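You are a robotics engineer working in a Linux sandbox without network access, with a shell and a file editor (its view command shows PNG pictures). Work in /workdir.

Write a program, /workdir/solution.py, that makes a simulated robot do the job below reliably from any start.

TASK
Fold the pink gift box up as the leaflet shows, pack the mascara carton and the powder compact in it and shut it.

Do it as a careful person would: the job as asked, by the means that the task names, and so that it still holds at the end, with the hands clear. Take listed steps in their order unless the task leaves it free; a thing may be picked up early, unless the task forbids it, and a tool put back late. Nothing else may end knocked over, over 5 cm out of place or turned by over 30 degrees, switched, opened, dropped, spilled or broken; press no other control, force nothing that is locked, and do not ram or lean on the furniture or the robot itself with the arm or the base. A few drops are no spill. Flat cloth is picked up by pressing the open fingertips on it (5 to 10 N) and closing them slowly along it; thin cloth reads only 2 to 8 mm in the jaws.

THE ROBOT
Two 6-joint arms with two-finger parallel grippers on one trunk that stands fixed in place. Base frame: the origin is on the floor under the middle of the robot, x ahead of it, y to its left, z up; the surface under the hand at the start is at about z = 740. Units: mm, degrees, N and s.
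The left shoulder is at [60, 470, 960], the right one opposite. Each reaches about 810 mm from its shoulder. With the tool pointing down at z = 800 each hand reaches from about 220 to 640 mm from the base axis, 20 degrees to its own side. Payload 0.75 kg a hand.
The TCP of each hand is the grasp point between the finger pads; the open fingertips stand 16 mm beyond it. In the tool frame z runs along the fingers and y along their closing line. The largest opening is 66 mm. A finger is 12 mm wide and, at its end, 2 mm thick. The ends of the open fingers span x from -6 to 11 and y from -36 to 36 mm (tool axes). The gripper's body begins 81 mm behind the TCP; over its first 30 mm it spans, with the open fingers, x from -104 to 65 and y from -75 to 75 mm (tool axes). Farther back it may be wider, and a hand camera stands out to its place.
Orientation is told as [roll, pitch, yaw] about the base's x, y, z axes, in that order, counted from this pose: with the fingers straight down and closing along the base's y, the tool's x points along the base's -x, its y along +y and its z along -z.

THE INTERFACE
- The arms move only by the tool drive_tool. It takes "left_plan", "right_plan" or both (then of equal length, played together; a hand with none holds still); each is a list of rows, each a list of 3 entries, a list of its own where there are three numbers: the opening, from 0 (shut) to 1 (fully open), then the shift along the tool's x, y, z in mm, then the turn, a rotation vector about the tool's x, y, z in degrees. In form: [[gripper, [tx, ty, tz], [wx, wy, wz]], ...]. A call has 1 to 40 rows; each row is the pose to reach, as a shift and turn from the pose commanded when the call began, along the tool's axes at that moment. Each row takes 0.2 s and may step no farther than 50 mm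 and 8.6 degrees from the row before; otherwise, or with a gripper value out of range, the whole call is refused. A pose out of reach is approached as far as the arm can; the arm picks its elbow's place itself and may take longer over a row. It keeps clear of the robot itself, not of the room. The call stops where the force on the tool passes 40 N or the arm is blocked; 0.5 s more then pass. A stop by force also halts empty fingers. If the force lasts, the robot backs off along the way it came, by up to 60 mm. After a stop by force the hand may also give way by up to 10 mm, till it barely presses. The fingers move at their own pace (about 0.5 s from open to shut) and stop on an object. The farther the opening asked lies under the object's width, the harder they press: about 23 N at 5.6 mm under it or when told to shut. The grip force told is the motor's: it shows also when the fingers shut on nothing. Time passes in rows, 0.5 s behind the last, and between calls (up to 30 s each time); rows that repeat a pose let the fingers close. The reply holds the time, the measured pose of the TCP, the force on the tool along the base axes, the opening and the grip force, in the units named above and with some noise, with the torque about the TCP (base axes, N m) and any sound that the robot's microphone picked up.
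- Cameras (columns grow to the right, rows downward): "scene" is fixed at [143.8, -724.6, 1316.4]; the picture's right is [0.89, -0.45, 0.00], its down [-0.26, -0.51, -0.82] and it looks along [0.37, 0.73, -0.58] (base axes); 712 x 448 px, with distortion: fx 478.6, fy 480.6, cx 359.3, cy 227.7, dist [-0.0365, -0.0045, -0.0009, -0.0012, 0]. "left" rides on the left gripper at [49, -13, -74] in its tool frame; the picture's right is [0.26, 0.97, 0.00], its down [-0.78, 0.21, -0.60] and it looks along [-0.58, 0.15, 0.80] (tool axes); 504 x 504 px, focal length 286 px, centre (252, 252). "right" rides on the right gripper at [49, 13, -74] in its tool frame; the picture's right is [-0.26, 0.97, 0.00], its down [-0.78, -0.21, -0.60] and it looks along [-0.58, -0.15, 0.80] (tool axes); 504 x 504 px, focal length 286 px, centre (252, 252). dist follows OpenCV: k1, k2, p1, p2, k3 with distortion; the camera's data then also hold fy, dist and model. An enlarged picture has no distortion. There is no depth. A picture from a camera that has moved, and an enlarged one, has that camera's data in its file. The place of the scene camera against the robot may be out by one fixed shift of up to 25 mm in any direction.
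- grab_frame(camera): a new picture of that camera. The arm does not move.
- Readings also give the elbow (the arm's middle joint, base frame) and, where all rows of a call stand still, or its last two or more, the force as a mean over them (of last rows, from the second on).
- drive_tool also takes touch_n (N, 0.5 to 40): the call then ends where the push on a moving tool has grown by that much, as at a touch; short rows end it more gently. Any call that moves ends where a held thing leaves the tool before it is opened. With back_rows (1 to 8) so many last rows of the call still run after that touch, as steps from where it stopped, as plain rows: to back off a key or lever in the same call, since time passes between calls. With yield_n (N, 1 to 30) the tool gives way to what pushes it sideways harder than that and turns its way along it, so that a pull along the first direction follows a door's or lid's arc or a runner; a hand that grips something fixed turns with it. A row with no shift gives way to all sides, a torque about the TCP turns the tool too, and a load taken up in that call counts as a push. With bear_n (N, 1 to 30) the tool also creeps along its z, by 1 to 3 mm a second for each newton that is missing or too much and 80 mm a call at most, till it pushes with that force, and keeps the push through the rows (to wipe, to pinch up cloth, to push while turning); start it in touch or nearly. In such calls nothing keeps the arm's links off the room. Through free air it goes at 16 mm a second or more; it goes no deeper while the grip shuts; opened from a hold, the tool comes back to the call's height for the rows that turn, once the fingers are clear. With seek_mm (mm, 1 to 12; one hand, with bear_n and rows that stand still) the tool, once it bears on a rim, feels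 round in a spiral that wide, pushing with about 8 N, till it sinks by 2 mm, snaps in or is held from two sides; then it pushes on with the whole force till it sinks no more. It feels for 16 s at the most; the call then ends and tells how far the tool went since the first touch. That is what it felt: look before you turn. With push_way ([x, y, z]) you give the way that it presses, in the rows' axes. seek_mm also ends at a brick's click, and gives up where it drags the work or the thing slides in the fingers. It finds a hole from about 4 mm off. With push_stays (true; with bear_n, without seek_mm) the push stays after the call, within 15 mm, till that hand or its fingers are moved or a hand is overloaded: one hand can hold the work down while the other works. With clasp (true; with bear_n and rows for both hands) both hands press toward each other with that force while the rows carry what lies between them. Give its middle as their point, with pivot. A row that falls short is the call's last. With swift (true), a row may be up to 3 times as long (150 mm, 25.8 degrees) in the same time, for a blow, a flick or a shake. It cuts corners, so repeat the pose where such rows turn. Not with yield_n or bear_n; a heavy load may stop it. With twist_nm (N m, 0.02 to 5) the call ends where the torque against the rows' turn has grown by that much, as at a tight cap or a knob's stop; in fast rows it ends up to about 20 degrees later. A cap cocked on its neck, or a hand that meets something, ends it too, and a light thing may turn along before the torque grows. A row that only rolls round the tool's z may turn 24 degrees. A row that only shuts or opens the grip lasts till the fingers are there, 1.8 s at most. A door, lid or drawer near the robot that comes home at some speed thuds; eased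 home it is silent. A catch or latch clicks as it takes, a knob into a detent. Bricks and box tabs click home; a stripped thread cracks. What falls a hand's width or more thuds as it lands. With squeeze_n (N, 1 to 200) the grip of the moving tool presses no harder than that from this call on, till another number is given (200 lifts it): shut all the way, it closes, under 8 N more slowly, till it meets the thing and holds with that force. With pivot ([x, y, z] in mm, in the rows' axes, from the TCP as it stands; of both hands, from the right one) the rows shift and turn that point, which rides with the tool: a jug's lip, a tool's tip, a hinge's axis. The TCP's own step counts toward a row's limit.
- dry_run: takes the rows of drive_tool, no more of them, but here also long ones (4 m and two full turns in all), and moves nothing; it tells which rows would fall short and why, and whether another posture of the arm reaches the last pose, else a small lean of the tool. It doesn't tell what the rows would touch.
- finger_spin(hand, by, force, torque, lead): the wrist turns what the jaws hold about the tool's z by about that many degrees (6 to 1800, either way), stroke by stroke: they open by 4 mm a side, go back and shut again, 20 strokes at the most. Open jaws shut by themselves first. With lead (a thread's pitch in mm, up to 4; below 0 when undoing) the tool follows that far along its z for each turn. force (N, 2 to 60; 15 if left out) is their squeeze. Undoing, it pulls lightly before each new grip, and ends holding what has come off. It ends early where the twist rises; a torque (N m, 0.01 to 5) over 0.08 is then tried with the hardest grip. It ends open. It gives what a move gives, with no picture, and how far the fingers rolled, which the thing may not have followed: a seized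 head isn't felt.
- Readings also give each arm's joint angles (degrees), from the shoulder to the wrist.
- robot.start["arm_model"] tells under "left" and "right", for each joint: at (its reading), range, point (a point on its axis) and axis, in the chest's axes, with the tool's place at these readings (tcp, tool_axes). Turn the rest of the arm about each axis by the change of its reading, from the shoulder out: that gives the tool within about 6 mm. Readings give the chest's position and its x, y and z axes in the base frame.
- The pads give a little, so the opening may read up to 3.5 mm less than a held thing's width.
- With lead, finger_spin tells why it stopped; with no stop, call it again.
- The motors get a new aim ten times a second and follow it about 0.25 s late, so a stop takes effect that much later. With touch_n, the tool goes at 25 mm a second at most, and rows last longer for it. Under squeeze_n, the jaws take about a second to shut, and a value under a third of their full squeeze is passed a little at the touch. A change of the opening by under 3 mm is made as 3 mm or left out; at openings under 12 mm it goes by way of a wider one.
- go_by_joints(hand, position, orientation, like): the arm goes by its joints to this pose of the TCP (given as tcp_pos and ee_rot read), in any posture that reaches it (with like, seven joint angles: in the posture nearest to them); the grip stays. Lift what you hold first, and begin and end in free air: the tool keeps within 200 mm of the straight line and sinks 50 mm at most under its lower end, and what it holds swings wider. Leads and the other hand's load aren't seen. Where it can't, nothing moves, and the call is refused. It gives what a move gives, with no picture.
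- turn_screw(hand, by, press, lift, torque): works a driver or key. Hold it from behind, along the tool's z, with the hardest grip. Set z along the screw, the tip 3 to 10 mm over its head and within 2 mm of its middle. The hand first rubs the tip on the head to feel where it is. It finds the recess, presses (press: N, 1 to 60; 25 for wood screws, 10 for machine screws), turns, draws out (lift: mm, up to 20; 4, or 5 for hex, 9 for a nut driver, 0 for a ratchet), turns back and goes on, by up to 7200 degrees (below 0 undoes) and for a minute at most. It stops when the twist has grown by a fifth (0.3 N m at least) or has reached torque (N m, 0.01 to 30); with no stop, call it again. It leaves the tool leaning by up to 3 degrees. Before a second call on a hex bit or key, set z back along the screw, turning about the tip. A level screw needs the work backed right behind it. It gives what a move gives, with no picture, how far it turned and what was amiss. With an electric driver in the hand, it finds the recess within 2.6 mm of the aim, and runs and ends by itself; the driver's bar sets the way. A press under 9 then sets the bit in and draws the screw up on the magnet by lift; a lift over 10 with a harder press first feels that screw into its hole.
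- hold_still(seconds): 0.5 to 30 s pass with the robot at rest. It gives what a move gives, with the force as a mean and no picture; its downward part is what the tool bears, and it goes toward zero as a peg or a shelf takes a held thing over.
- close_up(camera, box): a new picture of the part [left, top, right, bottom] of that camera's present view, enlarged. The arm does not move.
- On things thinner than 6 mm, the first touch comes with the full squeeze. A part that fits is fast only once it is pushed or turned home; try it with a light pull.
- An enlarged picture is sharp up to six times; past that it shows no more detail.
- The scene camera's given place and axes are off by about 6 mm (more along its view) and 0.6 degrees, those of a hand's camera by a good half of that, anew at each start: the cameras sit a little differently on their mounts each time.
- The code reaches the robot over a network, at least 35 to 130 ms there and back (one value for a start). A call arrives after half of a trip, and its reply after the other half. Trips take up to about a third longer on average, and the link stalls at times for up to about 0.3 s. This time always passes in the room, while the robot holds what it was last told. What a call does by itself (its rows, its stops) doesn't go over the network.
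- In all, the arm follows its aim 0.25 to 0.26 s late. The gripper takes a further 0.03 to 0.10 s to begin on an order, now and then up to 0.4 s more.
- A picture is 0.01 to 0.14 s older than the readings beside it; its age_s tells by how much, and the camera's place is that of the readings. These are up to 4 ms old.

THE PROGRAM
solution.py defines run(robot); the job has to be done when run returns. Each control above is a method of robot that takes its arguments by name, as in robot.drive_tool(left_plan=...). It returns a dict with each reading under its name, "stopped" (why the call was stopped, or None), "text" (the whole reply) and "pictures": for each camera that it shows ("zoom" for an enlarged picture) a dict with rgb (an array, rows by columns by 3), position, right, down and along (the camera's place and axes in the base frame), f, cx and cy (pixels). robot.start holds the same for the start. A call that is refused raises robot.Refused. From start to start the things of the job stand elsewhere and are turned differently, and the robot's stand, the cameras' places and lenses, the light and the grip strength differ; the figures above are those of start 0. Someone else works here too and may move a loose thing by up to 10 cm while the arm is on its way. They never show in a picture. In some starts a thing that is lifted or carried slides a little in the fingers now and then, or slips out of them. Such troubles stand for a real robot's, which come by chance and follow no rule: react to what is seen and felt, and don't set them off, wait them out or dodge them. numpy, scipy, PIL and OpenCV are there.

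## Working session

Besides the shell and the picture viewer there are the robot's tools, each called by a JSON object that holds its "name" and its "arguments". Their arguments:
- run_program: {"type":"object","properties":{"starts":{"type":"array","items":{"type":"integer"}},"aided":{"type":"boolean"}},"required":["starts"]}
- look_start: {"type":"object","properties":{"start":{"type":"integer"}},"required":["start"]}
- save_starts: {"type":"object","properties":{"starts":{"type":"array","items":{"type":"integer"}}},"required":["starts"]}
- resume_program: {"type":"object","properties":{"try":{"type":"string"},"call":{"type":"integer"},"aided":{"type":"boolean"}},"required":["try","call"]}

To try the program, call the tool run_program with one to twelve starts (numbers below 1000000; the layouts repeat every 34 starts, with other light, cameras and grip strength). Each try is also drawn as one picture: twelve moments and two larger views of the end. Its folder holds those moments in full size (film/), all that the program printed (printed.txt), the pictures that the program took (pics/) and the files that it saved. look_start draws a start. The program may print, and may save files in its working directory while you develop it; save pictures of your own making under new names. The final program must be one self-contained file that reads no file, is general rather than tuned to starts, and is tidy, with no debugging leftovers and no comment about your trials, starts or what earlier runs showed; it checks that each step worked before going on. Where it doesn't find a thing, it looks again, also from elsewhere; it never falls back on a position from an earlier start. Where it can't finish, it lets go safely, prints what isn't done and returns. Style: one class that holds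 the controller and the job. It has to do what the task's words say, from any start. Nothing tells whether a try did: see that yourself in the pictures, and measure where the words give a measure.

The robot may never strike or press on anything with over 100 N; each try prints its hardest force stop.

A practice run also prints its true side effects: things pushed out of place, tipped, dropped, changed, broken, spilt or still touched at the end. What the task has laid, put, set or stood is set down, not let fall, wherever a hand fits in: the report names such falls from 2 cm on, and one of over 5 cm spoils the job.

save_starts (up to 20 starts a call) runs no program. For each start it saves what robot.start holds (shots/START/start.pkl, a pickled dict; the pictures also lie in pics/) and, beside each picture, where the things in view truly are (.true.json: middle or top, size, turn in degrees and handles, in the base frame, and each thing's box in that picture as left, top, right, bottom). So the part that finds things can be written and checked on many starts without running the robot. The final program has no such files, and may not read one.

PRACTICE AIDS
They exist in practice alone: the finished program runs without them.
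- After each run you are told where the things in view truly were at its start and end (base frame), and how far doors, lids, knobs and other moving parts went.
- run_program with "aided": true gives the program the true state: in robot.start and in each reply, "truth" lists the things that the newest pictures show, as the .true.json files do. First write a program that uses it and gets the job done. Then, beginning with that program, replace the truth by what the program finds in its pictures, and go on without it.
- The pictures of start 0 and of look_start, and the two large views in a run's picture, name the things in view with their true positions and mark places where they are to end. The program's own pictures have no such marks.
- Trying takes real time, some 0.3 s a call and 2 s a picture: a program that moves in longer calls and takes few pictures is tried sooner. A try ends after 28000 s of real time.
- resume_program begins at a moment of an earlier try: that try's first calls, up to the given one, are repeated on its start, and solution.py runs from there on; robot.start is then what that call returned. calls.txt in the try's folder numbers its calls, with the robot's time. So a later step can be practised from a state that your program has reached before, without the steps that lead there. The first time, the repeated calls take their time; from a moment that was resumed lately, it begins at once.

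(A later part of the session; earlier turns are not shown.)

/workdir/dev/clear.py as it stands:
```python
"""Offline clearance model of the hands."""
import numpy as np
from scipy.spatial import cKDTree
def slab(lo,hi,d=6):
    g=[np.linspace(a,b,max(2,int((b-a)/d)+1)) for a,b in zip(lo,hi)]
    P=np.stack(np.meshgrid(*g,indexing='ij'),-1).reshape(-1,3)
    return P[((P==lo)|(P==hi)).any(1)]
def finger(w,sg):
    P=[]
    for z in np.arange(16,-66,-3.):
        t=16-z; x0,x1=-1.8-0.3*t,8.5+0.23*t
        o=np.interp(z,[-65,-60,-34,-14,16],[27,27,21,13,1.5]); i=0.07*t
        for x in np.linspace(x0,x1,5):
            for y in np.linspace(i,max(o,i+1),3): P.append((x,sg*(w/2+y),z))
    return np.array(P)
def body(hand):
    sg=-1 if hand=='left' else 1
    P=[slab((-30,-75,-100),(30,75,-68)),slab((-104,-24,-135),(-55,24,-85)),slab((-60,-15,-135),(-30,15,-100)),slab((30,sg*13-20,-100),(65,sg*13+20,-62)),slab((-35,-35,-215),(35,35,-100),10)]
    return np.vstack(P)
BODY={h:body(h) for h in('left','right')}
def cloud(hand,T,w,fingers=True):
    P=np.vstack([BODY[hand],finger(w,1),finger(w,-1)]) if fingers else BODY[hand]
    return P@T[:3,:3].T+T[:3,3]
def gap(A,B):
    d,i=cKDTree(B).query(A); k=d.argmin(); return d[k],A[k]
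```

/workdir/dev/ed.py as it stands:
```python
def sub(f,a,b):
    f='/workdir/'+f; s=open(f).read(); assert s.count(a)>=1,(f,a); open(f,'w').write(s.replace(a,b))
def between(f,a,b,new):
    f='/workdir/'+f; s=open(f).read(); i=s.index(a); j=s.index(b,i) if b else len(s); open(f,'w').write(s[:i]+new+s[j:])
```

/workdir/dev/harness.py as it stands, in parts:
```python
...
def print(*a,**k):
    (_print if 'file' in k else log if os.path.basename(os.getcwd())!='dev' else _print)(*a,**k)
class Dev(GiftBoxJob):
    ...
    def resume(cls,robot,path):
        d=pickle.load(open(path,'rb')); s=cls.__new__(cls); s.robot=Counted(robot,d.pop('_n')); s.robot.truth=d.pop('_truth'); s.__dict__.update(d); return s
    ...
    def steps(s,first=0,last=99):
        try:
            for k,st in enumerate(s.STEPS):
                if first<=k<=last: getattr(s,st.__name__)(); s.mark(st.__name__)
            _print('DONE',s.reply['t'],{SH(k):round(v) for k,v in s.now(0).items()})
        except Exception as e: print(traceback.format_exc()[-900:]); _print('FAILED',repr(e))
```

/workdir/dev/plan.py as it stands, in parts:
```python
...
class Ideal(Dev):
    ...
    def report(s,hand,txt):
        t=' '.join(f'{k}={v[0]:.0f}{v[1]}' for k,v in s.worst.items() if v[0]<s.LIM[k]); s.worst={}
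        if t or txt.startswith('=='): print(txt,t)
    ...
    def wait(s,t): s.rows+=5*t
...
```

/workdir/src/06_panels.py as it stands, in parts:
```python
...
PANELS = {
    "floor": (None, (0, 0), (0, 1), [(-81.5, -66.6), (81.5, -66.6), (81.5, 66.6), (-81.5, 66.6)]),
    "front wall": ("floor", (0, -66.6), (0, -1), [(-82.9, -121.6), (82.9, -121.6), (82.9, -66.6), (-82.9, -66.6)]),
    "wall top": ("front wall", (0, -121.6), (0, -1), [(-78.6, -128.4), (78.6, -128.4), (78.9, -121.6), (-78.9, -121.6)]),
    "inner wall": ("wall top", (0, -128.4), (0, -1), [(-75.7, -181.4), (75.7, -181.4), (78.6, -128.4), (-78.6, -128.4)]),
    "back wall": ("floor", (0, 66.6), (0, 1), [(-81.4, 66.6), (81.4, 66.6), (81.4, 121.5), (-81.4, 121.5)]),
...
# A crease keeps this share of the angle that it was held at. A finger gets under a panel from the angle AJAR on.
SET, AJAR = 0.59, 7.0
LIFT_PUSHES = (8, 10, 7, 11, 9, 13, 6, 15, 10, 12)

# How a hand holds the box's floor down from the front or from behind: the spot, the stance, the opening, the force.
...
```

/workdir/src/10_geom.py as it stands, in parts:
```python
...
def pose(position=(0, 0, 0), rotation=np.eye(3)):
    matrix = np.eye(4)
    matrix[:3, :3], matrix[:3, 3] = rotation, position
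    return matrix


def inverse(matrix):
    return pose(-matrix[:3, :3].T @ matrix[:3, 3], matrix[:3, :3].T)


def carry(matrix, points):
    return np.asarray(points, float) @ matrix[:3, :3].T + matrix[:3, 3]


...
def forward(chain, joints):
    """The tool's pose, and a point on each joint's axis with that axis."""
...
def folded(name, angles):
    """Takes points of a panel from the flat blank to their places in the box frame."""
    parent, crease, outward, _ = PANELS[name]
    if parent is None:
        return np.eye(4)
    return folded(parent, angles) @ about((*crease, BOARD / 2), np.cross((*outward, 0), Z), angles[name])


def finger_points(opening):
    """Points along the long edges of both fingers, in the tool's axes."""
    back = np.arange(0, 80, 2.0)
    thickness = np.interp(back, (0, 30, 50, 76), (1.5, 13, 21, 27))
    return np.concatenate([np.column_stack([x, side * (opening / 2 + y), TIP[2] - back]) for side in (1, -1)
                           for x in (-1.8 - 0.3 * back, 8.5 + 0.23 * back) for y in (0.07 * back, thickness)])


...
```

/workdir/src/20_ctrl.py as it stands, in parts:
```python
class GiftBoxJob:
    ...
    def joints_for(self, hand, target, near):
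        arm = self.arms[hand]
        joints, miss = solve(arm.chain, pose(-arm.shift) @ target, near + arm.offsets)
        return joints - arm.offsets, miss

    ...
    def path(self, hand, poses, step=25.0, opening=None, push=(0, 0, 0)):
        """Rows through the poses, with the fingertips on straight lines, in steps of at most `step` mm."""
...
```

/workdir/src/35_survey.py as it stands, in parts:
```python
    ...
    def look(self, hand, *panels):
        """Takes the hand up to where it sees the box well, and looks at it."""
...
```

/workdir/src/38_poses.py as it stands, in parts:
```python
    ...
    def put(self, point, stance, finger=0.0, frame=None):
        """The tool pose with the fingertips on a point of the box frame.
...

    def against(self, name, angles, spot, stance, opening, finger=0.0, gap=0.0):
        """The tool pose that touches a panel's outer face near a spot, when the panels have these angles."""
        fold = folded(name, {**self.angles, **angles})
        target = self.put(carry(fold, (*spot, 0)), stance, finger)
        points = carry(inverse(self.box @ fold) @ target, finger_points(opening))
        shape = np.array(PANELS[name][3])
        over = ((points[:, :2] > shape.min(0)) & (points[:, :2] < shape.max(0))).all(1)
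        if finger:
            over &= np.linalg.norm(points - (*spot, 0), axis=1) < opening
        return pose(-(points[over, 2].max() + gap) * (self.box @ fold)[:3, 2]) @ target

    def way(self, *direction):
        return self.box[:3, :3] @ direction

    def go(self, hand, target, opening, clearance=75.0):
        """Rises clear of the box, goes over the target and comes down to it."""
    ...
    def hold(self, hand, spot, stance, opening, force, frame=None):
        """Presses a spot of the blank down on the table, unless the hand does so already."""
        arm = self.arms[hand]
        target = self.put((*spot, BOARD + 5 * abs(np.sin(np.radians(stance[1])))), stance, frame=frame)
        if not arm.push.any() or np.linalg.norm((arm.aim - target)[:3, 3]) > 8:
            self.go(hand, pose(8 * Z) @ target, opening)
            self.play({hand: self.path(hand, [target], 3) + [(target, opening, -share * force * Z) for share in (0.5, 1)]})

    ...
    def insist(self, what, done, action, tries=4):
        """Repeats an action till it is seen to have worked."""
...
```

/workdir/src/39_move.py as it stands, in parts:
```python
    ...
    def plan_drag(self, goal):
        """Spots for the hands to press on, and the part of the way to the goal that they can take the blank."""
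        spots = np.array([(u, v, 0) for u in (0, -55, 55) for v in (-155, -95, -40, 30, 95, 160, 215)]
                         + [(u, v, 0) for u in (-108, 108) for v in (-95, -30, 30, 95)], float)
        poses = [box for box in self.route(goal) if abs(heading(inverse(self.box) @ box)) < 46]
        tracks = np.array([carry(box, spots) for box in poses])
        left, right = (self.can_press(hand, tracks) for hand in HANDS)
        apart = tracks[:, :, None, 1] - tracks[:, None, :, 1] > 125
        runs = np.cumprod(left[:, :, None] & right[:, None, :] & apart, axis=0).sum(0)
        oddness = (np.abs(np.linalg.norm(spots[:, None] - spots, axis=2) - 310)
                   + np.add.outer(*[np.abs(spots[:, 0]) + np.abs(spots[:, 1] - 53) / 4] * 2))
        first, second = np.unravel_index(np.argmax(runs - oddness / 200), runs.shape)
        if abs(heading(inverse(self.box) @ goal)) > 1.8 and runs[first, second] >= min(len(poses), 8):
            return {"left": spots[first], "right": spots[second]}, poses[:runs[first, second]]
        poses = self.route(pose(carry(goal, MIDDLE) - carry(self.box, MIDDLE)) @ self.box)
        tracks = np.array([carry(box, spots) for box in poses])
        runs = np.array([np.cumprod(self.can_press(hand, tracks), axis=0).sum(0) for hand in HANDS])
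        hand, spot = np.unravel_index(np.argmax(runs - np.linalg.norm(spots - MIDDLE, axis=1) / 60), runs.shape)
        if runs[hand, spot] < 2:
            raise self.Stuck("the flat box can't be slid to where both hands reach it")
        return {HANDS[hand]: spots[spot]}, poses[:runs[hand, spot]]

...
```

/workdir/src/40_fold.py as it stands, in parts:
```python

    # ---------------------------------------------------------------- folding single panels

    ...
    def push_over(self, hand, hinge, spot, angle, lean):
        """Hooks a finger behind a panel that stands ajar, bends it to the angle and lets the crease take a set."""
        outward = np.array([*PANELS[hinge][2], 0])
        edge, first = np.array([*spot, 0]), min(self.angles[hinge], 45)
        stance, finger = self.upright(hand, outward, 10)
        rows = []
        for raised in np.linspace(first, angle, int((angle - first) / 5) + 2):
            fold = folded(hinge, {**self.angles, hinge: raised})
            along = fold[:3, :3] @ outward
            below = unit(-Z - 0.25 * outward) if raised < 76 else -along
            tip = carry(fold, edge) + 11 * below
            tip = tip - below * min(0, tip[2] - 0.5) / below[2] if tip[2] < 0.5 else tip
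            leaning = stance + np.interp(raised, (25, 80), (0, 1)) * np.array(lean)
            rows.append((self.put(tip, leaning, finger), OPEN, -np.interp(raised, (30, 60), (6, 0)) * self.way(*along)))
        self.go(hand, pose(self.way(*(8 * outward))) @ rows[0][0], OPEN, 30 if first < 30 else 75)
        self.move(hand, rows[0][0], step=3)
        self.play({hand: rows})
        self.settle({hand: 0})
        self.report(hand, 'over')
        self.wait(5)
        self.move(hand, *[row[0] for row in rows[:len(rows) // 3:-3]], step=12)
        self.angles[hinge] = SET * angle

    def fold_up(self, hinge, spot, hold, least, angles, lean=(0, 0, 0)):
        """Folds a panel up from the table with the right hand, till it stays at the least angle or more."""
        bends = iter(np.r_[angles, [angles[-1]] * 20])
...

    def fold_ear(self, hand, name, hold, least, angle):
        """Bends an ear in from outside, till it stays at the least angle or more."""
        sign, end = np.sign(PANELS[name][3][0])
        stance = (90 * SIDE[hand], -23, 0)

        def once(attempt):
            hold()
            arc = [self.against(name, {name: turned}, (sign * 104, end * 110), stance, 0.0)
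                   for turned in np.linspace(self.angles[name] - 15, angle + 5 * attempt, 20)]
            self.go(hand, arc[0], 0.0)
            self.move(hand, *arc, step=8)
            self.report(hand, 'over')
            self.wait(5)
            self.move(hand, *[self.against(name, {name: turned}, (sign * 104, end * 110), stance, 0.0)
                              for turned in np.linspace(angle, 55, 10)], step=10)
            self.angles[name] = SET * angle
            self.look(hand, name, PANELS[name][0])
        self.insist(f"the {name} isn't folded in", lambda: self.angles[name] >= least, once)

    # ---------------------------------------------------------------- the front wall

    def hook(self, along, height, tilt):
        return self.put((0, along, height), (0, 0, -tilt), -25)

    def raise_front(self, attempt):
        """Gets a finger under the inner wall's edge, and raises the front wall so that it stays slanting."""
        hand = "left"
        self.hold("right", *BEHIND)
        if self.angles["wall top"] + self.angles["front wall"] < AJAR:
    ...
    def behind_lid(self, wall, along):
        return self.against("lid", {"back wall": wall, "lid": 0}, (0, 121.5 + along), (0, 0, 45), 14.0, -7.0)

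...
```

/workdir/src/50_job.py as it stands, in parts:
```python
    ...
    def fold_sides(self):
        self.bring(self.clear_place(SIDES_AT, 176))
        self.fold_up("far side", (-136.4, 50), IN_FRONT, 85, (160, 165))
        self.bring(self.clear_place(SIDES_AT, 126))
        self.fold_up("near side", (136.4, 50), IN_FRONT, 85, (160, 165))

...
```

```bash
cd /workdir; for s in 23 26; do echo "=== $s"; cut -c1-190 runs/047_start$s/log.txt | grep -v -E "^(near|calib|[0-9]+ (masc|powd))" | tail -n +4 | head -75; done
```

```text
=== 23
66 see r  |  box 449,-96,150 d=-1,-0,-0.9 
drag {'l': (0, -155), 'r': (0, 160)} 447,-91,151 > 400,-80,180
83 see r  |  box 418,-85,170 d=0,-1,-0.2 
drag {'l': (0, -95), 'r': (0, 215)} 417,-81,170 > 400,-80,180
100 see r  |  box 405,-82,176 d=0,-1,-1.0 
drag {'l': (0, -95), 'r': (0, 215)} 404,-78,177 > 400,-80,180
117 see r  |  box 401,-82,178 d=-0,-1,-1.0 
off [-0.7  3.5] 1.0 [array([-0.6,  0.5, -0.2, -0.7,  2.4, -0.2]), array([ 1.5,  0.2, -0.4, -2.2, -1. , -1.8])]
== mark lay_out call 147 t 257.7 real 220
    edge 5 -1.0 [ 4.6 -4.8  3.5]
    top [11.9 -5.6 -5.7]
159 see r fs~-1 | fs=1 box 400,-82,178 d=0,1,-0.8 
    edge 5 -1.1 [2.6 1.7 0.4]
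    top [ 3.4  2.4 -2.8]
169 see r fs~12 | fs=14 box 398,-82,177 d=-1,-0,-1.2 
176 r over tip -6,50,23 err 2,0,-1 F -16,-9,12 w 66 | fbe=-72 ffe=-72 fs=160 box 396,-82,176 d=1,-0,-2.2 
183 see r fs~96 | fbe=-42 ffe=-42 fs=94 box 396,-82,176 d=1,0,-0.6 
drag {'l': (0, -95), 'r': (0, 215)} 396,-78,177 > 400,-80,180
201 see r  |  box 398,-83,178 d=1,-0,-0.4 
    edge 5 -1.1 [-1.8  1.5 -1. ]
    top [-8.7  2.4  0.8]
214 see r ns~2 |  box 399,-82,179 d=0,0,-0.2 
    edge 5 -0.9 [-3.   2.9 -1.1]
    top [-9.9  2.7  1.6]
224 see r ns~7 | ns=7 box 401,-81,180 d=-0,-1,-0.4 
231 r over tip 8,51,23 err 0,1,-0 F 1,-5,12 w 66 | nbe=-69 nfe=-69 ns=158 box 401,-81,180 d=-0,-1,-0.4 
238 see r ns~172 | nbe=-39 nfe=-39 ns=93 box 401,-81,180 d=-1,1,-1.2 
== mark fold_sides call 238 t 424.7 real 396
drag {'r': (0, 30)} 399,-77,181 > 387,-40,181
254 see r  |  box 388,-44,181 d=-1,-0,-0.2 
261 r over tip -52,30,27 err -5,3,5 F 5,7,5 w 0 | fbe=-20 fs=143 box 386,-43,180 d=1,-1,-1.2 
268 see r fbe~3 fs~97 | fbe=1 fs=94 box 386,-43,180 d=-0,-0,-0.6 
271 r over tip -55,27,26 err -5,2,4 F 5,7,4 w 0 | fbe=-18 fs=142 box 385,-42,180 d=1,-1,-0.6 
278 see r fbe~75 fs~96 | fbe=-4 fs=94 box 385,-42,180 d=0,-1,-0.0 
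281 r over tip -56,24,26 err -4,1,4 F 5,5,3 w 0 | fbe=-14 fs=140 box 384,-42,179 d=1,-1,-1.0 
288 see r fbe~-2 fs~96 | fbe=-4 fs=94 box 384,-42,179 d=-0,-1,-0.8 
291 r over tip -59,23,25 err -3,3,2 F 5,5,3 w 0 | fbe=-14 fs=139 box 383,-41,179 d=1,-2,-0.8 
298 see r fbe~63 fs~96 | fbe=1 fs=94 box 383,-41,179 d=-0,-1,-0.2 
Traceback (most recent call last):
  File "/workdir/dev/harness.py", line 81, in steps
    if first<=k<=last: getattr(s,st.__name__)(); s.mark(st.__name__)
                       ~~~~~~~~~~~~~~~~~~~~~~^^
  File "job", line 1368, in fold_ears
  File "job", line 1192, in fold_ear
  File "job", line 877, in insist
harness.GiftBoxJob.Stuck: the far back ear isn't folded in

=== 26
83 see r  |  box 396,-117,175 d=-1,-1,-0.0 
drag {'l': (0, -95), 'r': (0, 215)} 395,-116,175 > 388,-80,180
100 see r  |  box 390,-82,179 d=-1,-1,-0.2 
off [-0.4  1.1] 0.1 [array([-2. , -0.1, -0.2,  4.8,  1.7, -0.9]), array([ 0.2, -0. , -0.5,  1. ,  0.2,  1.6])]
== mark lay_out call 130 t 241.6 real 197
    edge 5 0.1 [0.3 1.1 0.4]
    top [-0.2  2.6 -3.3]
142 see r fs~14 | fs=12 box 389,-82,178 d=-1,0,-0.7 
149 r over tip -7,50,23 err 1,0,-1 F -16,-7,12 w 66 | fbe=-71 ffe=-72 fs=160 box 387,-83,177 d=1,1,-1.7 
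156 see r fs~96 | fbe=-42 ffe=-42 fs=94 box 387,-83,177 d=-1,1,-0.1 
drag {'l': (0, -95), 'r': (0, 215)} 386,-81,177 > 400,-80,180
174 see r  |  box 395,-81,178 d=-1,0,-0.8 
drag {'r': (0, 30)} 394,-80,179 > 401,-80,179
186 see r  |  box 403,-83,178 d=-1,1,-0.6 
    edge 5 -1.2 [-2.1  1.8 -1.1]
    top [-8.5  2.1 -0.2]
199 see r ns~-8 |  box 404,-82,179 d=-3,-0,-0.4 
    edge 5 -1.2 [-3.6  2.1 -1.4]
    top [-8.   3.3 -0. ]
209 see r ns~30 | ns=13 box 404,-82,179 d=-3,2,-0.8 
216 r over tip 9,52,22 err 1,2,-1 F 1,-1,13 w 65 | nbe=-68 nfe=-68 ns=158 box 404,-81,179 d=-3,1,-0.8 
223 see r ns~176 | nbe=-38 nfe=-38 ns=93 box 404,-82,179 d=-2,1,-1.0 
== mark fold_sides call 223 t 416.3 real 368
drag {'r': (0, 30)} 402,-80,180 > 388,-40,180
238 see r  |  box 390,-41,179 d=-1,-0,-0.6 
245 r over tip -53,30,27 err -6,2,5 F 5,7,5 w 0 | fbe=-18 fs=142 box 389,-40,179 d=0,-1,-0.6 
252 see r fbe~2 fs~98 | fbe=1 fs=94 box 388,-40,179 d=-1,0,0.0 
255 r over tip -49,25,22 err 0,0,0 F 7,6,2 w 0 | fbe=147 fs=83 box 388,-39,178 d=-1,-1,-1.0 
262 see r fbe~97 fs~86 | fbe=86 box 388,-39,178 d=-1,-0,-0.8 
STOP 265 stopped in row 26 (right hand): the force on the tool passed its limit at 40 N (the readings are from after the stop); the commanded pose is now the measured one
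the near back ear isn't folded in: stopped in row 26 (right hand): the force on the tool passed its limit at 40 N (the readings are from after the stop); the commanded pose is now the measur
276 see r  | bw=-1 fs=86 fw=1 nbe=51 ns=63 box 311,-36,236 d=197,-248,12.0 tilt 24
  (true box taken)
283 r over tip 69,48,35 err -5,27,5 F -9,22,1 w 0 | bw=14 fw=11 iw=-6 lid=8 nbe=95 ns=92 wt=-6 box 278,-42,233 d=23,-24,-3.0 tilt 23
290 see r nbe~1 ns~71 | bw=10 fw=8 iw=-0 lid=6 nbe=63 ns=87 wt=0 box 283,-41,236 d=23,-8,2.8 tilt 21
  (true box taken)
298 r over tip 50,31,32 err -8,9,7 F -14,7,0 w 0 | bw=26 fw=7 lid=3 nbe=172 ns=81 box 279,-37,235 d=-1,-6,-1.0 tilt 28
305 see r nbe~91 ns~75 | bw=18 fw=5 nbe=101 nfe=-32 ns=90 box 289,-46,237 d=20,6,8.2 tilt 23
  (true box taken)
314 l over tip -32,-9,126 err 20,18,100 F -5,-6,1 w 0 | bw=32 fs=80 fw=1 fw=2 lid=-0 nfe=-19 ns=92 box 296,-44,234 d=-5,5,-3.0 tilt 32
321 see l ffe~65 fs~8 |  box 296,-44,234 d=-29,33,-12.2 tilt 32
  (true box taken)
325 l over tip -42,-4,128 err 17,20,100 F -2,-5,1 w 0 | ffe=5 fs=87 box 296,-44,234 d=0,-0,-0.0 tilt 32
332 see l ffe~55 fs~10 |  box 296,-44,234 d=-37,25,-15.2 tilt 32
  (true box taken)
335 l over tip -38,-2,127 err 19,20,102 F -1,-3,2 w 0 |  box 296,-44,234 d=0,-0,-0.0 tilt 32
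342 see l ffe~49 fs~8 |  box 296,-44,234 d=-37,17,-15.4 tilt 32
  (true box taken)
345 l over tip -43,-1,125 err 18,19,100 F -4,-7,2 w 0 | fbe=85 box 296,-44,234 d=0,-0,-0.0 tilt 32
352 see l ffe~65 fs~7 |  box 296,-44,234 d=-37,32,-16.0 tilt 32
  (true box taken)
Traceback (most recent call last):
  File "/workdir/dev/harness.py", line 81, in steps
    if first<=k<=last: getattr(s,st.__name__)(); s.mark(st.__name__)
                       ~~~~~~~~~~~~~~~~~~~~~~^^
  File "job", line 1371, in fold_ears
  File "job", line 1192, in fold_ear
  File "job", line 877, in insist
harness.GiftBoxJob.Stuck: the far front ear isn't folded in
```

```bash
cd /workdir; cat dev/ed.py dev/p5.py dev/plan.py
```

```text
def sub(f,a,b):
    f='/workdir/'+f; s=open(f).read(); assert s.count(a)>=1,(f,a); open(f,'w').write(s.replace(a,b))
def between(f,a,b,new):
    f='/workdir/'+f; s=open(f).read(); i=s.index(a); j=s.index(b,i) if b else len(s); open(f,'w').write(s[:i]+new+s[j:])
from plan import *
j=mapped(sys.argv[1]); j.survey=lambda:0; j.map_table=lambda p:0; t0=time.time()
j.steps(0,int(sys.argv[2])); print(time.time()-t0,{k:v[:2,3] for k,v in j.things.items()})
"""Offline: plays the job's rows on an ideal robot and reports reach and clearances."""
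import sys; sys.path.insert(0,'/workdir/dev')
from harness import *
import clear
class Ideal(Dev):
    def __init__(s,start=31,box=(410,0,180)):
        st=pickle.load(open(f'/workdir/shots/{start}/start.pkl','rb'))
        class R:
            start=st; n=0; truth={}
            def __getattr__(r,a): return lambda **k: st
        GiftBoxJob.__init__(s,R())
        s.box=on_table(*box); s.worst={}; s.rows=0
        for h in HANDS:
            a=s.arms[h]; a.joints=s.joints_for(h,s.rest(h),a.chain.at)[0]; a.aim=s.rest(h); a.adrift=False
    def low(s,k,v,info=''):
        if v<s.worst.get(k,(1e9,))[0]: s.worst[k]=(v,info)
    def play(s,paths,**o):
        for k in range(max(len(p) for p in paths.values())):
            s.rows+=1
            for h,p in paths.items():
                t,w,f=p[min(k,len(p)-1)]; a=s.arms[h]
                q,miss=s.joints_for(h,t,a.joints); s.low('jstep',15-np.abs(q-a.joints).max(),h[0]); a.joints,a.aim,a.opening,a.push=q,t,w,np.array(f)
                _,P,_=forward(a.chain,q)
                s.low('reach',598-np.linalg.norm(P[4]-P[1])-miss,h[0]); r=np.minimum(q-a.chain.range[:,0],a.chain.range[:,1]-q); s.low('range',r.min(),h[0]+str(r.argmin()+1)); s.low('j5',abs(q[4]),h[0])
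            if k%2: continue
            C={h:clear.cloud(h,s.arms[h].aim,s.arms[h].opening) for h in HANDS}
            d,p=clear.gap(C['left'],C['right']); s.low('hands',d,np.round(carry(inverse(s.box),p)))
            for h in paths:
                c=C[h]; s.low('platform',np.linalg.norm(np.c_[np.maximum(c[:,0]-170,0),np.maximum(c[:,2]-833,0)],axis=1).min(),h[0]+str(np.round(carry(inverse(s.box)@s.arms[h].aim,TIP)).astype(int))+str(q.round()))
                if s.clearance is not None:
                    z=c[:,2]-TABLE; m=((z<70)&(c[:,1]<0))|((z<250)&(c[:,0]>520))
                    if m.any(): r=s.clearance[cells(c[m]-np.outer(0.33*z[m]*(c[m,0]>520),X))]; s.low('obst',r.min(),h[0]+str(np.round(c[m][r.argmin()]).astype(int)))
    LIM=dict(jstep=0,reach=12,range=8,j5=12,hands=30,platform=45,obst=20)
    def report(s,hand,txt):
        t=' '.join(f'{k}={v[0]:.0f}{v[1]}' for k,v in s.worst.items() if v[0]<s.LIM[k]); s.worst={}
        if t or txt.startswith('=='): print(txt,t)
    def say(s,*a,**k): pass
    def note(s,*a): pass
    def mark(s,n): s.report(None,f'== {n} {s.rows}')
    def shoot(s,c): return None
    def see(s,p,panels=(),**k): s.report(None,'see '+' '.join(panels))
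    def find_thing(s,n,p=()): s.report(None,n)
    def spot_thing(s,n,p): return s.things[n],1
    def width(s,h): return 36 if any(np.linalg.norm((f-s.arms[h].aim)[:2,3])<30 for f in s.things.values()) else 8
    def error(s,h,part=TIP): return np.zeros(3)
    def tool(s,h): return s.arms[h].aim
    def wait(s,t): s.rows+=5*t
    def anchor(s,h): pass
    def settle(s,*a): pass
def mapped(run):
    import c3
    j,shots=c3.load(run); j.box,j.arms,j.warmth=pickle.load(open(f'/workdir/runs/{run}/cal2.pkl','rb')); j.dump=lambda *a,**k:0
    for p in shots: p['opening']=66
    from c1 import truth
    T=truth(int(run.split('start')[1])); j.find_thing=lambda n,p:j.things.update({n:on_table(*T[n]['centre'][:2],T[n]['yaw']+90)})
    j.map_table([j.posed(p) for p in shots[3:15]])
    i=Ideal(int(run.split('start')[1]))
    for k in('box','table','obstacles','clearance','things'): setattr(i,k,getattr(j,k))
    return i
```

View /workdir/runs/047_start23/film.png

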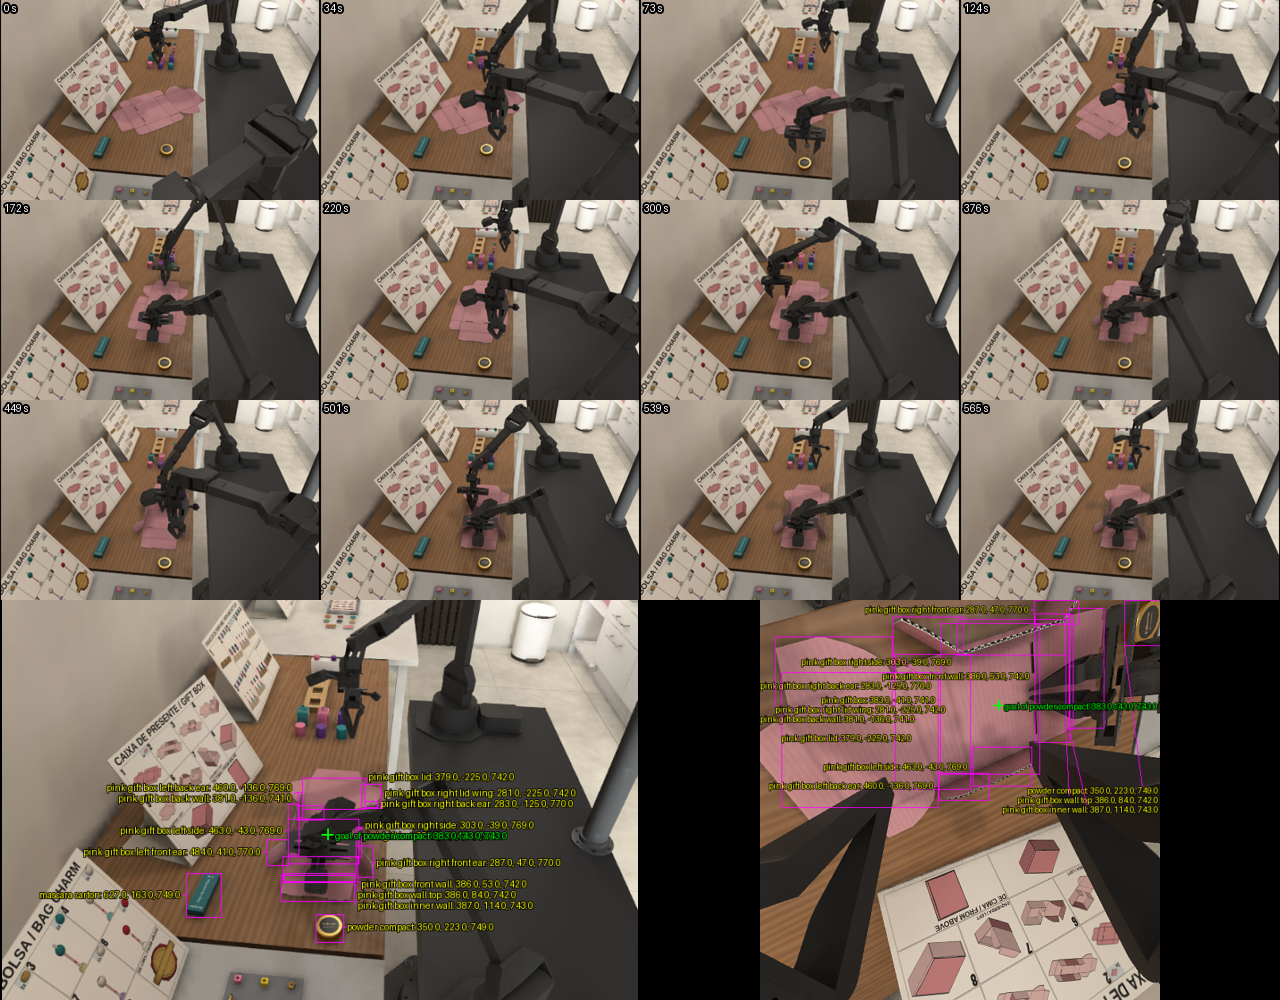

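```bash
cd /workdir; cat > /tmp/e.py <<'E'
import sys; sys.path.insert(0,'/workdir/dev')
from ed import *
between('src/38_poses.py','    def against(','    def way(','''    def against(self, name, angles, spot, stance, opening, finger=0.0, gap=0.0, length=80.0):
        """The tool pose that touches a panel's outer face near a spot, when the panels have these angles.

        Only so much of the fingers' length counts, and only the chosen finger if there is one."""
        fold = folded(name, {**self.angles, **angles})
        target = self.put(carry(fold, (*spot, 0)), stance, finger)
        points = finger_points(opening)
        points = points[(points[:, 2] > TIP[2] - length) & (points[:, 1] * finger <= 0)]
        points, shape = carry(inverse(self.box @ fold) @ target, points), np.array(PANELS[name][3])
        over = ((points[:, :2] > shape.min(0)) & (points[:, :2] < shape.max(0))).all(1)
        return pose(-(points[over, 2].max() + gap) * (self.box @ fold)[:3, 2]) @ target

''')
sub('src/40_fold.py','(0, 0, 45), 14.0, -7.0)','(0, 0, 45), 14.0, -7.0, length=12)')
between('src/40_fold.py','    def fold_ear(','    # ------','''    def fold_ear(self, hand, name, hold, least, angle):
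        """Bends an ear in from outside, till it stays at the least angle or more.

        The push begins low down and with a finger's flat inner face, so that the side wall doesn't give way."""
        sign, end = np.sign(PANELS[name][3][0])
        outer = -sign * SIDE[hand]

        def row(turned, astride):
            opening = float(np.interp(turned, (0, 70), (50, 28))) * astride
            stance = (90 * SIDE[hand] + 0.55 * sign * end * np.clip(turned, -50, 0), np.interp(turned, (0, 70), (0, -23)),
                      outer * np.interp(turned, (40, 90), (7, 0)))
            spot = (sign * np.interp(turned, (60, 120), (93, 104)), end * np.interp(turned, (-30, 30), (96, 110)))
            return self.against(name, {name: turned}, spot, stance, opening, outer * opening / 2), opening, 0 * Z

        def once(attempt):
            hold()
            first, last = self.angles[name] - 16, angle + 5 * attempt
            rows = [row(turned, first < 15) for turned in np.linspace(first, last, int((last - first) / 5))]
            self.go(hand, *rows[0][:2])
            self.play({hand: rows})
            self.report(hand, 'over')
            self.wait(5)
            self.play({hand: [row(turned, first < 15) for turned in np.linspace(last, 65, 10)]})
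            self.angles[name] = SET * angle
            self.look(hand, name, PANELS[name][0])
        self.insist(f"the {name} isn't folded in", lambda: self.angles[name] >= least, once)

''')
sub('src/50_job.py','85, (160, 165))\n        self.bring','82, (156, 162))\n        self.bring')
sub('src/50_job.py','''(136.4, 50), IN_FRONT, 85, (160, 165))''','''(136.4, 50), IN_FRONT, 82, (157, 162))''')
E
python3 /tmp/e.py; cat > dev/t5.py <<'E'
from plan import *
j=Ideal(31,(388,-40,180)); j.angles.update({'near side':90,'far side':90})
for hand,name in (('right','far back ear'),('left','near front ear')):
    j.angles[name]=-40; j.insist=lambda w,d,a,*k:a(0)
    def play(paths,**o):
        rows=paths[hand]
        if len(rows)>30:
            for t,w,f in rows[::4]:
                T=inverse(j.box)@t; print(carry(T,TIP+(0,w/2,0)).round(),carry(T,TIP-(0,w/2,0)).round(),T[:3,0].round(2)*10,T[:3,2].round(2)*10)
        Ideal.play(j,paths)
    j.play=play; j.fold_ear(hand,name,lambda:0,85,154); print()
E
cd dev; python3 t5.py; python3 p5.py 038_start22 3
```

```text
[-111.   78.   13.] [-67. 101.  19.] [ 4.6 -8.9  0. ] [ 1.1  0.6 -9.9]
[-103.   88.   13.] [-56. 105.  19.] [ 3.3 -9.4  0. ] [ 1.1  0.4 -9.9]
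[-93.  98.  13.] [-44. 105.  19.] [ 1.4 -9.9  0. ] [ 1.2  0.2 -9.9]
[-80. 104.  13.] [-32. 104.  19.] [  0.  -10.    0.3] [ 1.2 -0.3 -9.9]
[-65. 106.  13.] [-23. 107.  18.] [ 0.  -9.9  1.5] [ 1.2 -1.5 -9.8]
[-51.  99.  13.] [-16. 100.  17.] [ 0.  -9.6  2.6] [ 1.1 -2.6 -9.6]
[-41.  87.  14.] [-12.  88.  16.] [ 0.  -9.3  3.7] [ 0.6 -3.7 -9.3]
[-35.  72.  18.] [-7. 72. 18.] [ 0.  -9.2  3.9] [ 0.1 -3.9 -9.2]
[-35.  55.  22.] [-7. 55. 22.] [ 0.  -9.2  3.9] [ 0.  -3.9 -9.2]
[-39.  41.  24.] [-11.  41.  24.] [ 0.  -9.2  3.9] [ 0.  -3.9 -9.2]
[-47.  29.  24.] [-19.  29.  24.] [ 0.  -9.2  3.9] [ 0.  -3.9 -9.2]

== mapped 0 
drag {'l': (-55, -95), 'r': (-55, 160)} 247,44,187 > 388,-80,180
see  obst=8r[ 419 -389  806]
== lay_out 138 
see far side obst=16r[ 579 -115  822]
over range=7r2 hands=27[-13. -39. 104.] obst=8r[ 584 -115  816]
see far side hands=27[-13. -39. 104.]
drag {'r': (0, 30)} 388,-80,180 > 400,-80,180
see near side platform=38r[109  50   3][ 58.  31. 109.  -7.  38. 153.]
over hands=27[  7. -39. 104.] platform=31r[110  50  21][ 60.  27. 112. -14.  37. 161.]
see near side hands=27[  7. -39. 104.]
== fold_sides 616 
drag {'r': (0, 30)} 400,-80,180 > 388,-40,180
the far front ear isn't folded in: the left hand can't reach [459.  64. 835.]
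the far front ear isn't folded in: the left hand can't reach [459.  64. 835.]
the far front ear isn't folded in: the left hand can't reach [459.  64. 835.]
the far front ear isn't folded in: the left hand can't reach [459.  64. 835.]
Traceback (most recent call last):
  File "/workdir/dev/harness.py", line 81, in steps
    if first<=k<=last: getattr(s,st.__name__)(); s.mark(st.__name__)
                       ~~~~~~~~~~~~~~~~~~~~~~^^
  File "job", line 1380, in fold_ears
  File "job", line 1201, in fold_ear
  File "job", line 878, in insist
harness.GiftBoxJob.Stuck: the far front ear isn't folded in

FAILED Stuck("the far front ear isn't folded in")
7.263036012649536 {'mascara carton': array([479., 247.]), 'powder compact': array([334., 294.])}Traceback (most recent call last):
  File "/workdir/dev/t5.py", line 11, in <module>
    j.play=play; j.fold_ear(hand,name,lambda:0,85,154); print()
                 ~~~~~~~~~~^^^^^^^^^^^^^^^^^^^^^^^^^^^
  File "job", line 1201, in fold_ear
  File "/workdir/dev/t5.py", line 4, in <lambda>
    j.angles[name]=-40; j.insist=lambda w,d,a,*k:a(0)
                                                 ~^^^
  File "job", line 1194, in once
  File "job", line 839, in go
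  File "job", line 853, in withdraw
  File "job", line 848, in go
  File "/workdir/dev/t5.py", line 6, in play
    rows=paths[hand]
         ~~~~~^^^^^^
KeyError: 'left'
```

```bash
cd /workdir/dev; cat > t6.py <<'E'
from plan import *
j=Ideal(31,(388,-40,180)); print(j.arms['left'].chain.range.T)
for hand,sign,end in (('left',-1,-1),('left',1,-1),('right',-1,1),('right',1,1)):
  for roll in (0,15,27):
    outer=-sign*SIDE[hand]
    T=j.put((sign*110,end*80,80),(90*SIDE[hand]-sign*end*roll,0,outer*7),outer*25)
    q,m=j.joints_for(hand,T,j.arms[hand].joints); P=forward(j.arms[hand].chain,q)[1]; print(hand,sign,roll,q,round(m,1),np.linalg.norm(P[4]-P[1]).round())
E
python3 t6.py
```

```text
[[-175. -104.    2. -175. -105. -175.]
 [ 175.   70.  178.  175.  126.  175.]]
left -1 0 [ 44.1  66.   22.    4.9  96.5 134.5] 64.4 603.0
left -1 15 [ 44.1  70.    9.1   3.5 104.  119.7] 16.1 606.0
left -1 27 [ 44.1  70.    4.8   2.1 106.8 107.6] 20.1 605.0
left 1 0 [ 63.1  33.2  84.9  -7.3  58.9 156.6] 0.0 485.0
left 1 15 [ 63.2  33.2  84.9  -7.9  60.7 171.9] 0.0 485.0
left 1 27 [ 63.3  33.2  84.8  -7.9  62.2 175. ] 26.8 485.0
right -1 0 [ 38.3  50.   53.5   4.4  82.  127.4] 0.0 565.0
right -1 15 [ 38.2  50.2  53.    2.8  83.2 112.7] 0.0 566.0
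right -1 27 [ 38.2  50.5  52.6   1.4  83.8 101. ] 0.0 567.0
right 1 0 [ 58.   22.  104.5  -7.7  50.  152.7] 0.0 416.0
right 1 15 [ 58.1  22.  104.5  -8.5  51.7 168.3] 0.0 416.0
right 1 27 [ 58.2  22.  104.5  -8.7  53.2 175. ] 16.1 416.0
```

```bash
cd /workdir; cat > /tmp/e.py <<'E'
import sys; sys.path.insert(0,'/workdir/dev')
from ed import *
between('src/40_fold.py','            opening = float(np.interp(turned, (0, 70)','            spot = (sign','''            opening = float(np.interp(turned, (0, 70), (OPEN, 28))) * astride
            stance = (90 * SIDE[hand], -23, outer * np.interp(turned, (40, 90), (7, 0)))
''')
sub('dev/t5.py','rows=paths[hand]','rows=paths.get(hand,[])')
E
python3 /tmp/e.py; cd dev; python3 t5.py; python3 p5.py 038_start22 3 | tail -n +12
```

```text
[-122.   61.   13.] [-57.  64.  20.] [ 0.  -9.2  3.9] [ 1.2 -3.9 -9.1]
[-110.   83.   13.] [-45.  86.  20.] [ 0.  -9.2  3.9] [ 1.2 -3.9 -9.1]
[-94.  98.  13.] [-28. 101.  20.] [ 0.  -9.2  3.9] [ 1.2 -3.9 -9.1]
[-80. 104.  13.] [-17. 107.  20.] [ 0.  -9.2  3.9] [ 1.2 -3.9 -9.1]
[-65. 106.  13.] [-13. 108.  19.] [ 0.  -9.2  3.9] [ 1.2 -3.9 -9.1]
[-51.  99.  13.] [-11. 101.  17.] [ 0.  -9.2  3.9] [ 1.1 -3.9 -9.2]
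[-41.  87.  14.] [-11.  88.  16.] [ 0.  -9.2  3.9] [ 0.6 -3.9 -9.2]
[-35.  72.  18.] [-7. 72. 18.] [ 0.  -9.2  3.9] [ 0.1 -3.9 -9.2]
[-35.  55.  22.] [-7. 55. 22.] [ 0.  -9.2  3.9] [ 0.  -3.9 -9.2]
[-39.  41.  24.] [-11.  41.  24.] [ 0.  -9.2  3.9] [ 0.  -3.9 -9.2]
[-47.  29.  24.] [-19.  29.  24.] [ 0.  -9.2  3.9] [ 0.  -3.9 -9.2]

[122. -61.  13.] [ 57. -64.  20.] [0.  9.2 3.9] [-1.2  3.9 -9.1]
[110. -83.  13.] [ 45. -86.  20.] [0.  9.2 3.9] [-1.2  3.9 -9.1]
[ 94. -98.  13.] [  28. -101.   20.] [0.  9.2 3.9] [-1.2  3.9 -9.1]
[  80. -104.   13.] [  17. -107.   20.] [0.  9.2 3.9] [-1.2  3.9 -9.1]
[  65. -106.   13.] [  13. -108.   19.] [0.  9.2 3.9] [-1.2  3.9 -9.1]
[ 51. -99.  13.] [  11. -101.   17.] [0.  9.2 3.9] [-1.1  3.9 -9.2]
[ 41. -87.  14.] [ 11. -88.  16.] [0.  9.2 3.9] [-0.6  3.9 -9.2]
[ 35. -72.  18.] [  7. -72.  18.] [0.  9.2 3.9] [-0.1  3.9 -9.2]
[ 35. -55.  22.] [  7. -55.  22.] [0.  9.2 3.9] [ 0.   3.9 -9.2]
[ 39. -41.  24.] [ 11. -41.  24.] [0.  9.2 3.9] [ 0.   3.9 -9.2]
[ 47. -29.  24.] [ 19. -29.  24.] [0.  9.2 3.9] [ 0.   3.9 -9.2]
over platform=41l[ 90 -63  17][ 60.  34. 104.  16.  19. 137.]

== fold_sides 616 
drag {'r': (0, 30)} 400,-80,180 > 388,-40,180
== fold_ears 1254 
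== wall 1406 
down hands=26[-33.  19. 104.]
slid hands=30[-33.  16. 104.]
== rolled 1534 
== fold_front 1590 
DONE 0.0 {}
8.469549655914307 {'mascara carton': array([479., 247.]), 'powder compact': array([334., 294.])}
```

```bash
cd /workdir; cat > /tmp/e.py <<'E'
import sys; sys.path.insert(0,'/workdir/dev')
from ed import *
sub('src/40_fold.py','''        self.angles[hinge] = SET * angle

    def fold_up''','''        self.angles[hinge] = SET * angle
        self.angles.update({name: SPLAY for name, panel in PANELS.items() if panel[0] == hinge})

    def fold_up''')
sub('src/06_panels.py','SET, AJAR = 0.59, 7.0','SET, AJAR = 0.59, 7.0\n# Bending a side wall far over leaves its ears splayed outward.\nSPLAY = -38.0')
sub('src/39_move.py','''+ [(u, v, 0) for u in (-108, 108) for v in (-95, -30, 30, 95)], float)''','''+ [(u, v, 0) for u in (-108, 108) for v in (-95, -30, 30, 95)], float)
        if self.angles["far side"] > AJAR:
            spots = spots[spots[:, 0] == 0]''')
E
python3 /tmp/e.py; cat > solution.py <<'E'
import sys; sys.path.insert(0,'/workdir/dev')
from harness import *
def run(robot):
    j=Dev.resume(robot,'/workdir/runs/047_start23/mark_fold_sides.pkl'); j.steps(2,9)
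E
```

```text
(no output)
```

{"name": "resume_program", "arguments": {"try": "047_start23", "call": 238, "aided": true}}

```text
start 23: the program ran to its end; ended at 811 s after 192 calls; force stops 0; side effects: giftbox inner is still touched; picture: runs/048_start23/film.png
truly, at the start (base frame, mm): pink gift box middle [453.0, -105.0, 741.0], turned 124.0 degrees; mascara carton middle [627.0, 163.0, 749.0], turned -5.0 degrees; pink gift box inside top [451.0, -106.0, 743.0], turned 124.0 degrees; powder compact middle [348.0, 150.0, 749.0], turned -143.0 degrees; pink gift box left back ear middle [437.0, -247.0, 741.0], turned to 0.0 degrees (shut 90.0, open 0.0); pink gift box back wall middle [375.0, -158.0, 741.0], turned to -0.0 degrees (shut 90.0, open 0.0); pink gift box left side middle [514.0, -196.0, 741.0], turned to -0.0 degrees (shut 90.0, open 0.0); pink gift box left lid wing middle [353.0, -290.0, 741.0], turned to 0.0 degrees (shut 90.0, open 0.0); pink gift box lid middle [301.0, -207.0, 741.0], turned to -0.0 degrees (shut 90.0, open 0.0); pink gift box left front ear middle [590.0, -144.0, 741.0], turned to -0.0 degrees (shut 90.0, open 0.0); pink gift box right back ear middle [315.0, -66.0, 741.0], turned to 0.0 degrees (shut 90.0, open 0.0); pink gift box front wall middle [531.0, -52.0, 741.0], turned to -0.0 degrees (shut 90.0, open 0.0); pink gift box lid flap middle [231.0, -254.0, 741.0], turned to 0.0 degrees (shut 90.0, open 0.0); pink gift box right lid wing middle [244.0, -128.0, 741.0], turned to 0.0 degrees (shut 90.0, open 0.0); pink gift box right side middle [392.0, -14.0, 741.0], turned to -0.0 degrees (shut 90.0, open 0.0); pink gift box wall top middle [557.0, -35.0, 741.0], turned to -0.0 degrees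 (shut 90.0, open 0.0)
truly, at the end (base frame, mm): pink gift box middle [381.0, -26.0, 742.0], turned -179.0 degrees; mascara carton middle [627.0, 163.0, 749.0], turned -5.0 degrees; pink gift box inside top [381.0, -28.0, 743.0], turned -179.0 degrees; powder compact middle [350.0, 223.0, 749.0], turned -173.0 degrees; pink gift box inner wall middle [380.0, 55.0, 798.0], turned to 74.9 degrees (shut 90.0, open 0.0); pink gift box wall top middle [380.0, 79.0, 784.0], turned to 35.8 degrees (shut 90.0, open 0.0); pink gift box front wall middle [380.0, 60.0, 761.0], turned to 45.7 degrees (shut 90.0, open 0.0); pink gift box left front ear middle [432.0, 38.0, 768.0], turned to 87.9 degrees (shut 90.0, open 0.0); pink gift box right front ear middle [328.0, 38.0, 769.0], turned to 87.8 degrees (shut 90.0, open 0.0); pink gift box left side middle [462.0, -26.0, 769.0], turned to 91.0 degrees (shut 90.0, open 0.0); pink gift box right side middle [299.0, -27.0, 769.0], turned to 90.9 degrees (shut 90.0, open 0.0); pink gift box left back ear middle [433.0, -88.0, 769.0], turned to 92.4 degrees (shut 90.0, open 0.0); pink gift box right back ear middle [329.0, -89.0, 769.0], turned to 92.1 degrees (shut 90.0, open 0.0); pink gift box back wall middle [381.0, -121.0, 742.0], turned to -0.2 degrees (shut 90.0, open 0.0); pink gift box lid middle [382.0, -210.0, 741.0], turned to 0.2 degrees (shut 90.0, open 0.0); pink gift box left lid wing middle [480.0, -212.0, 742.0], turned to 0.1 degrees (shut 90.0, open 0.0)
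truly, parts that move: pink gift box left back ear turns from 90 (shut) to 0 (open) degrees: 0 at the start, -76.9 to 157.2 on the way, 92.4 at the end; pink gift box back wall turns from 90 (shut) to 0 (open) degrees: -0 at the start, -0.9 to 1.9 on the way, -0.2 at the end; pink gift box left side turns from 90 (shut) to 0 (open) degrees: -0 at the start, -0 to 160.6 on the way, 91 at the end; pink gift box left lid wing turns from 90 (shut) to 0 (open) degrees: 0 at the start, 0 to 0.1 on the way, 0.1 at the end; pink gift box lid turns from 90 (shut) to 0 (open) degrees: -0 at the start, -0.2 to 0.3 on the way, 0.2 at the end; pink gift box left front ear turns from 90 (shut) to 0 (open) degrees: -0 at the start, -76.9 to 150.8 on the way, 87.9 at the end; pink gift box right back ear turns from 90 (shut) to 0 (open) degrees: 0 at the start, -70.7 to 156.8 on the way, 92.1 at the end; pink gift box front wall turns from 90 (shut) to 0 (open) degrees: -0 at the start, -0 to 91.4 on the way, 45.7 at the end
FAILED Stuck("the inner wall's tabs aren't in their slots")
```

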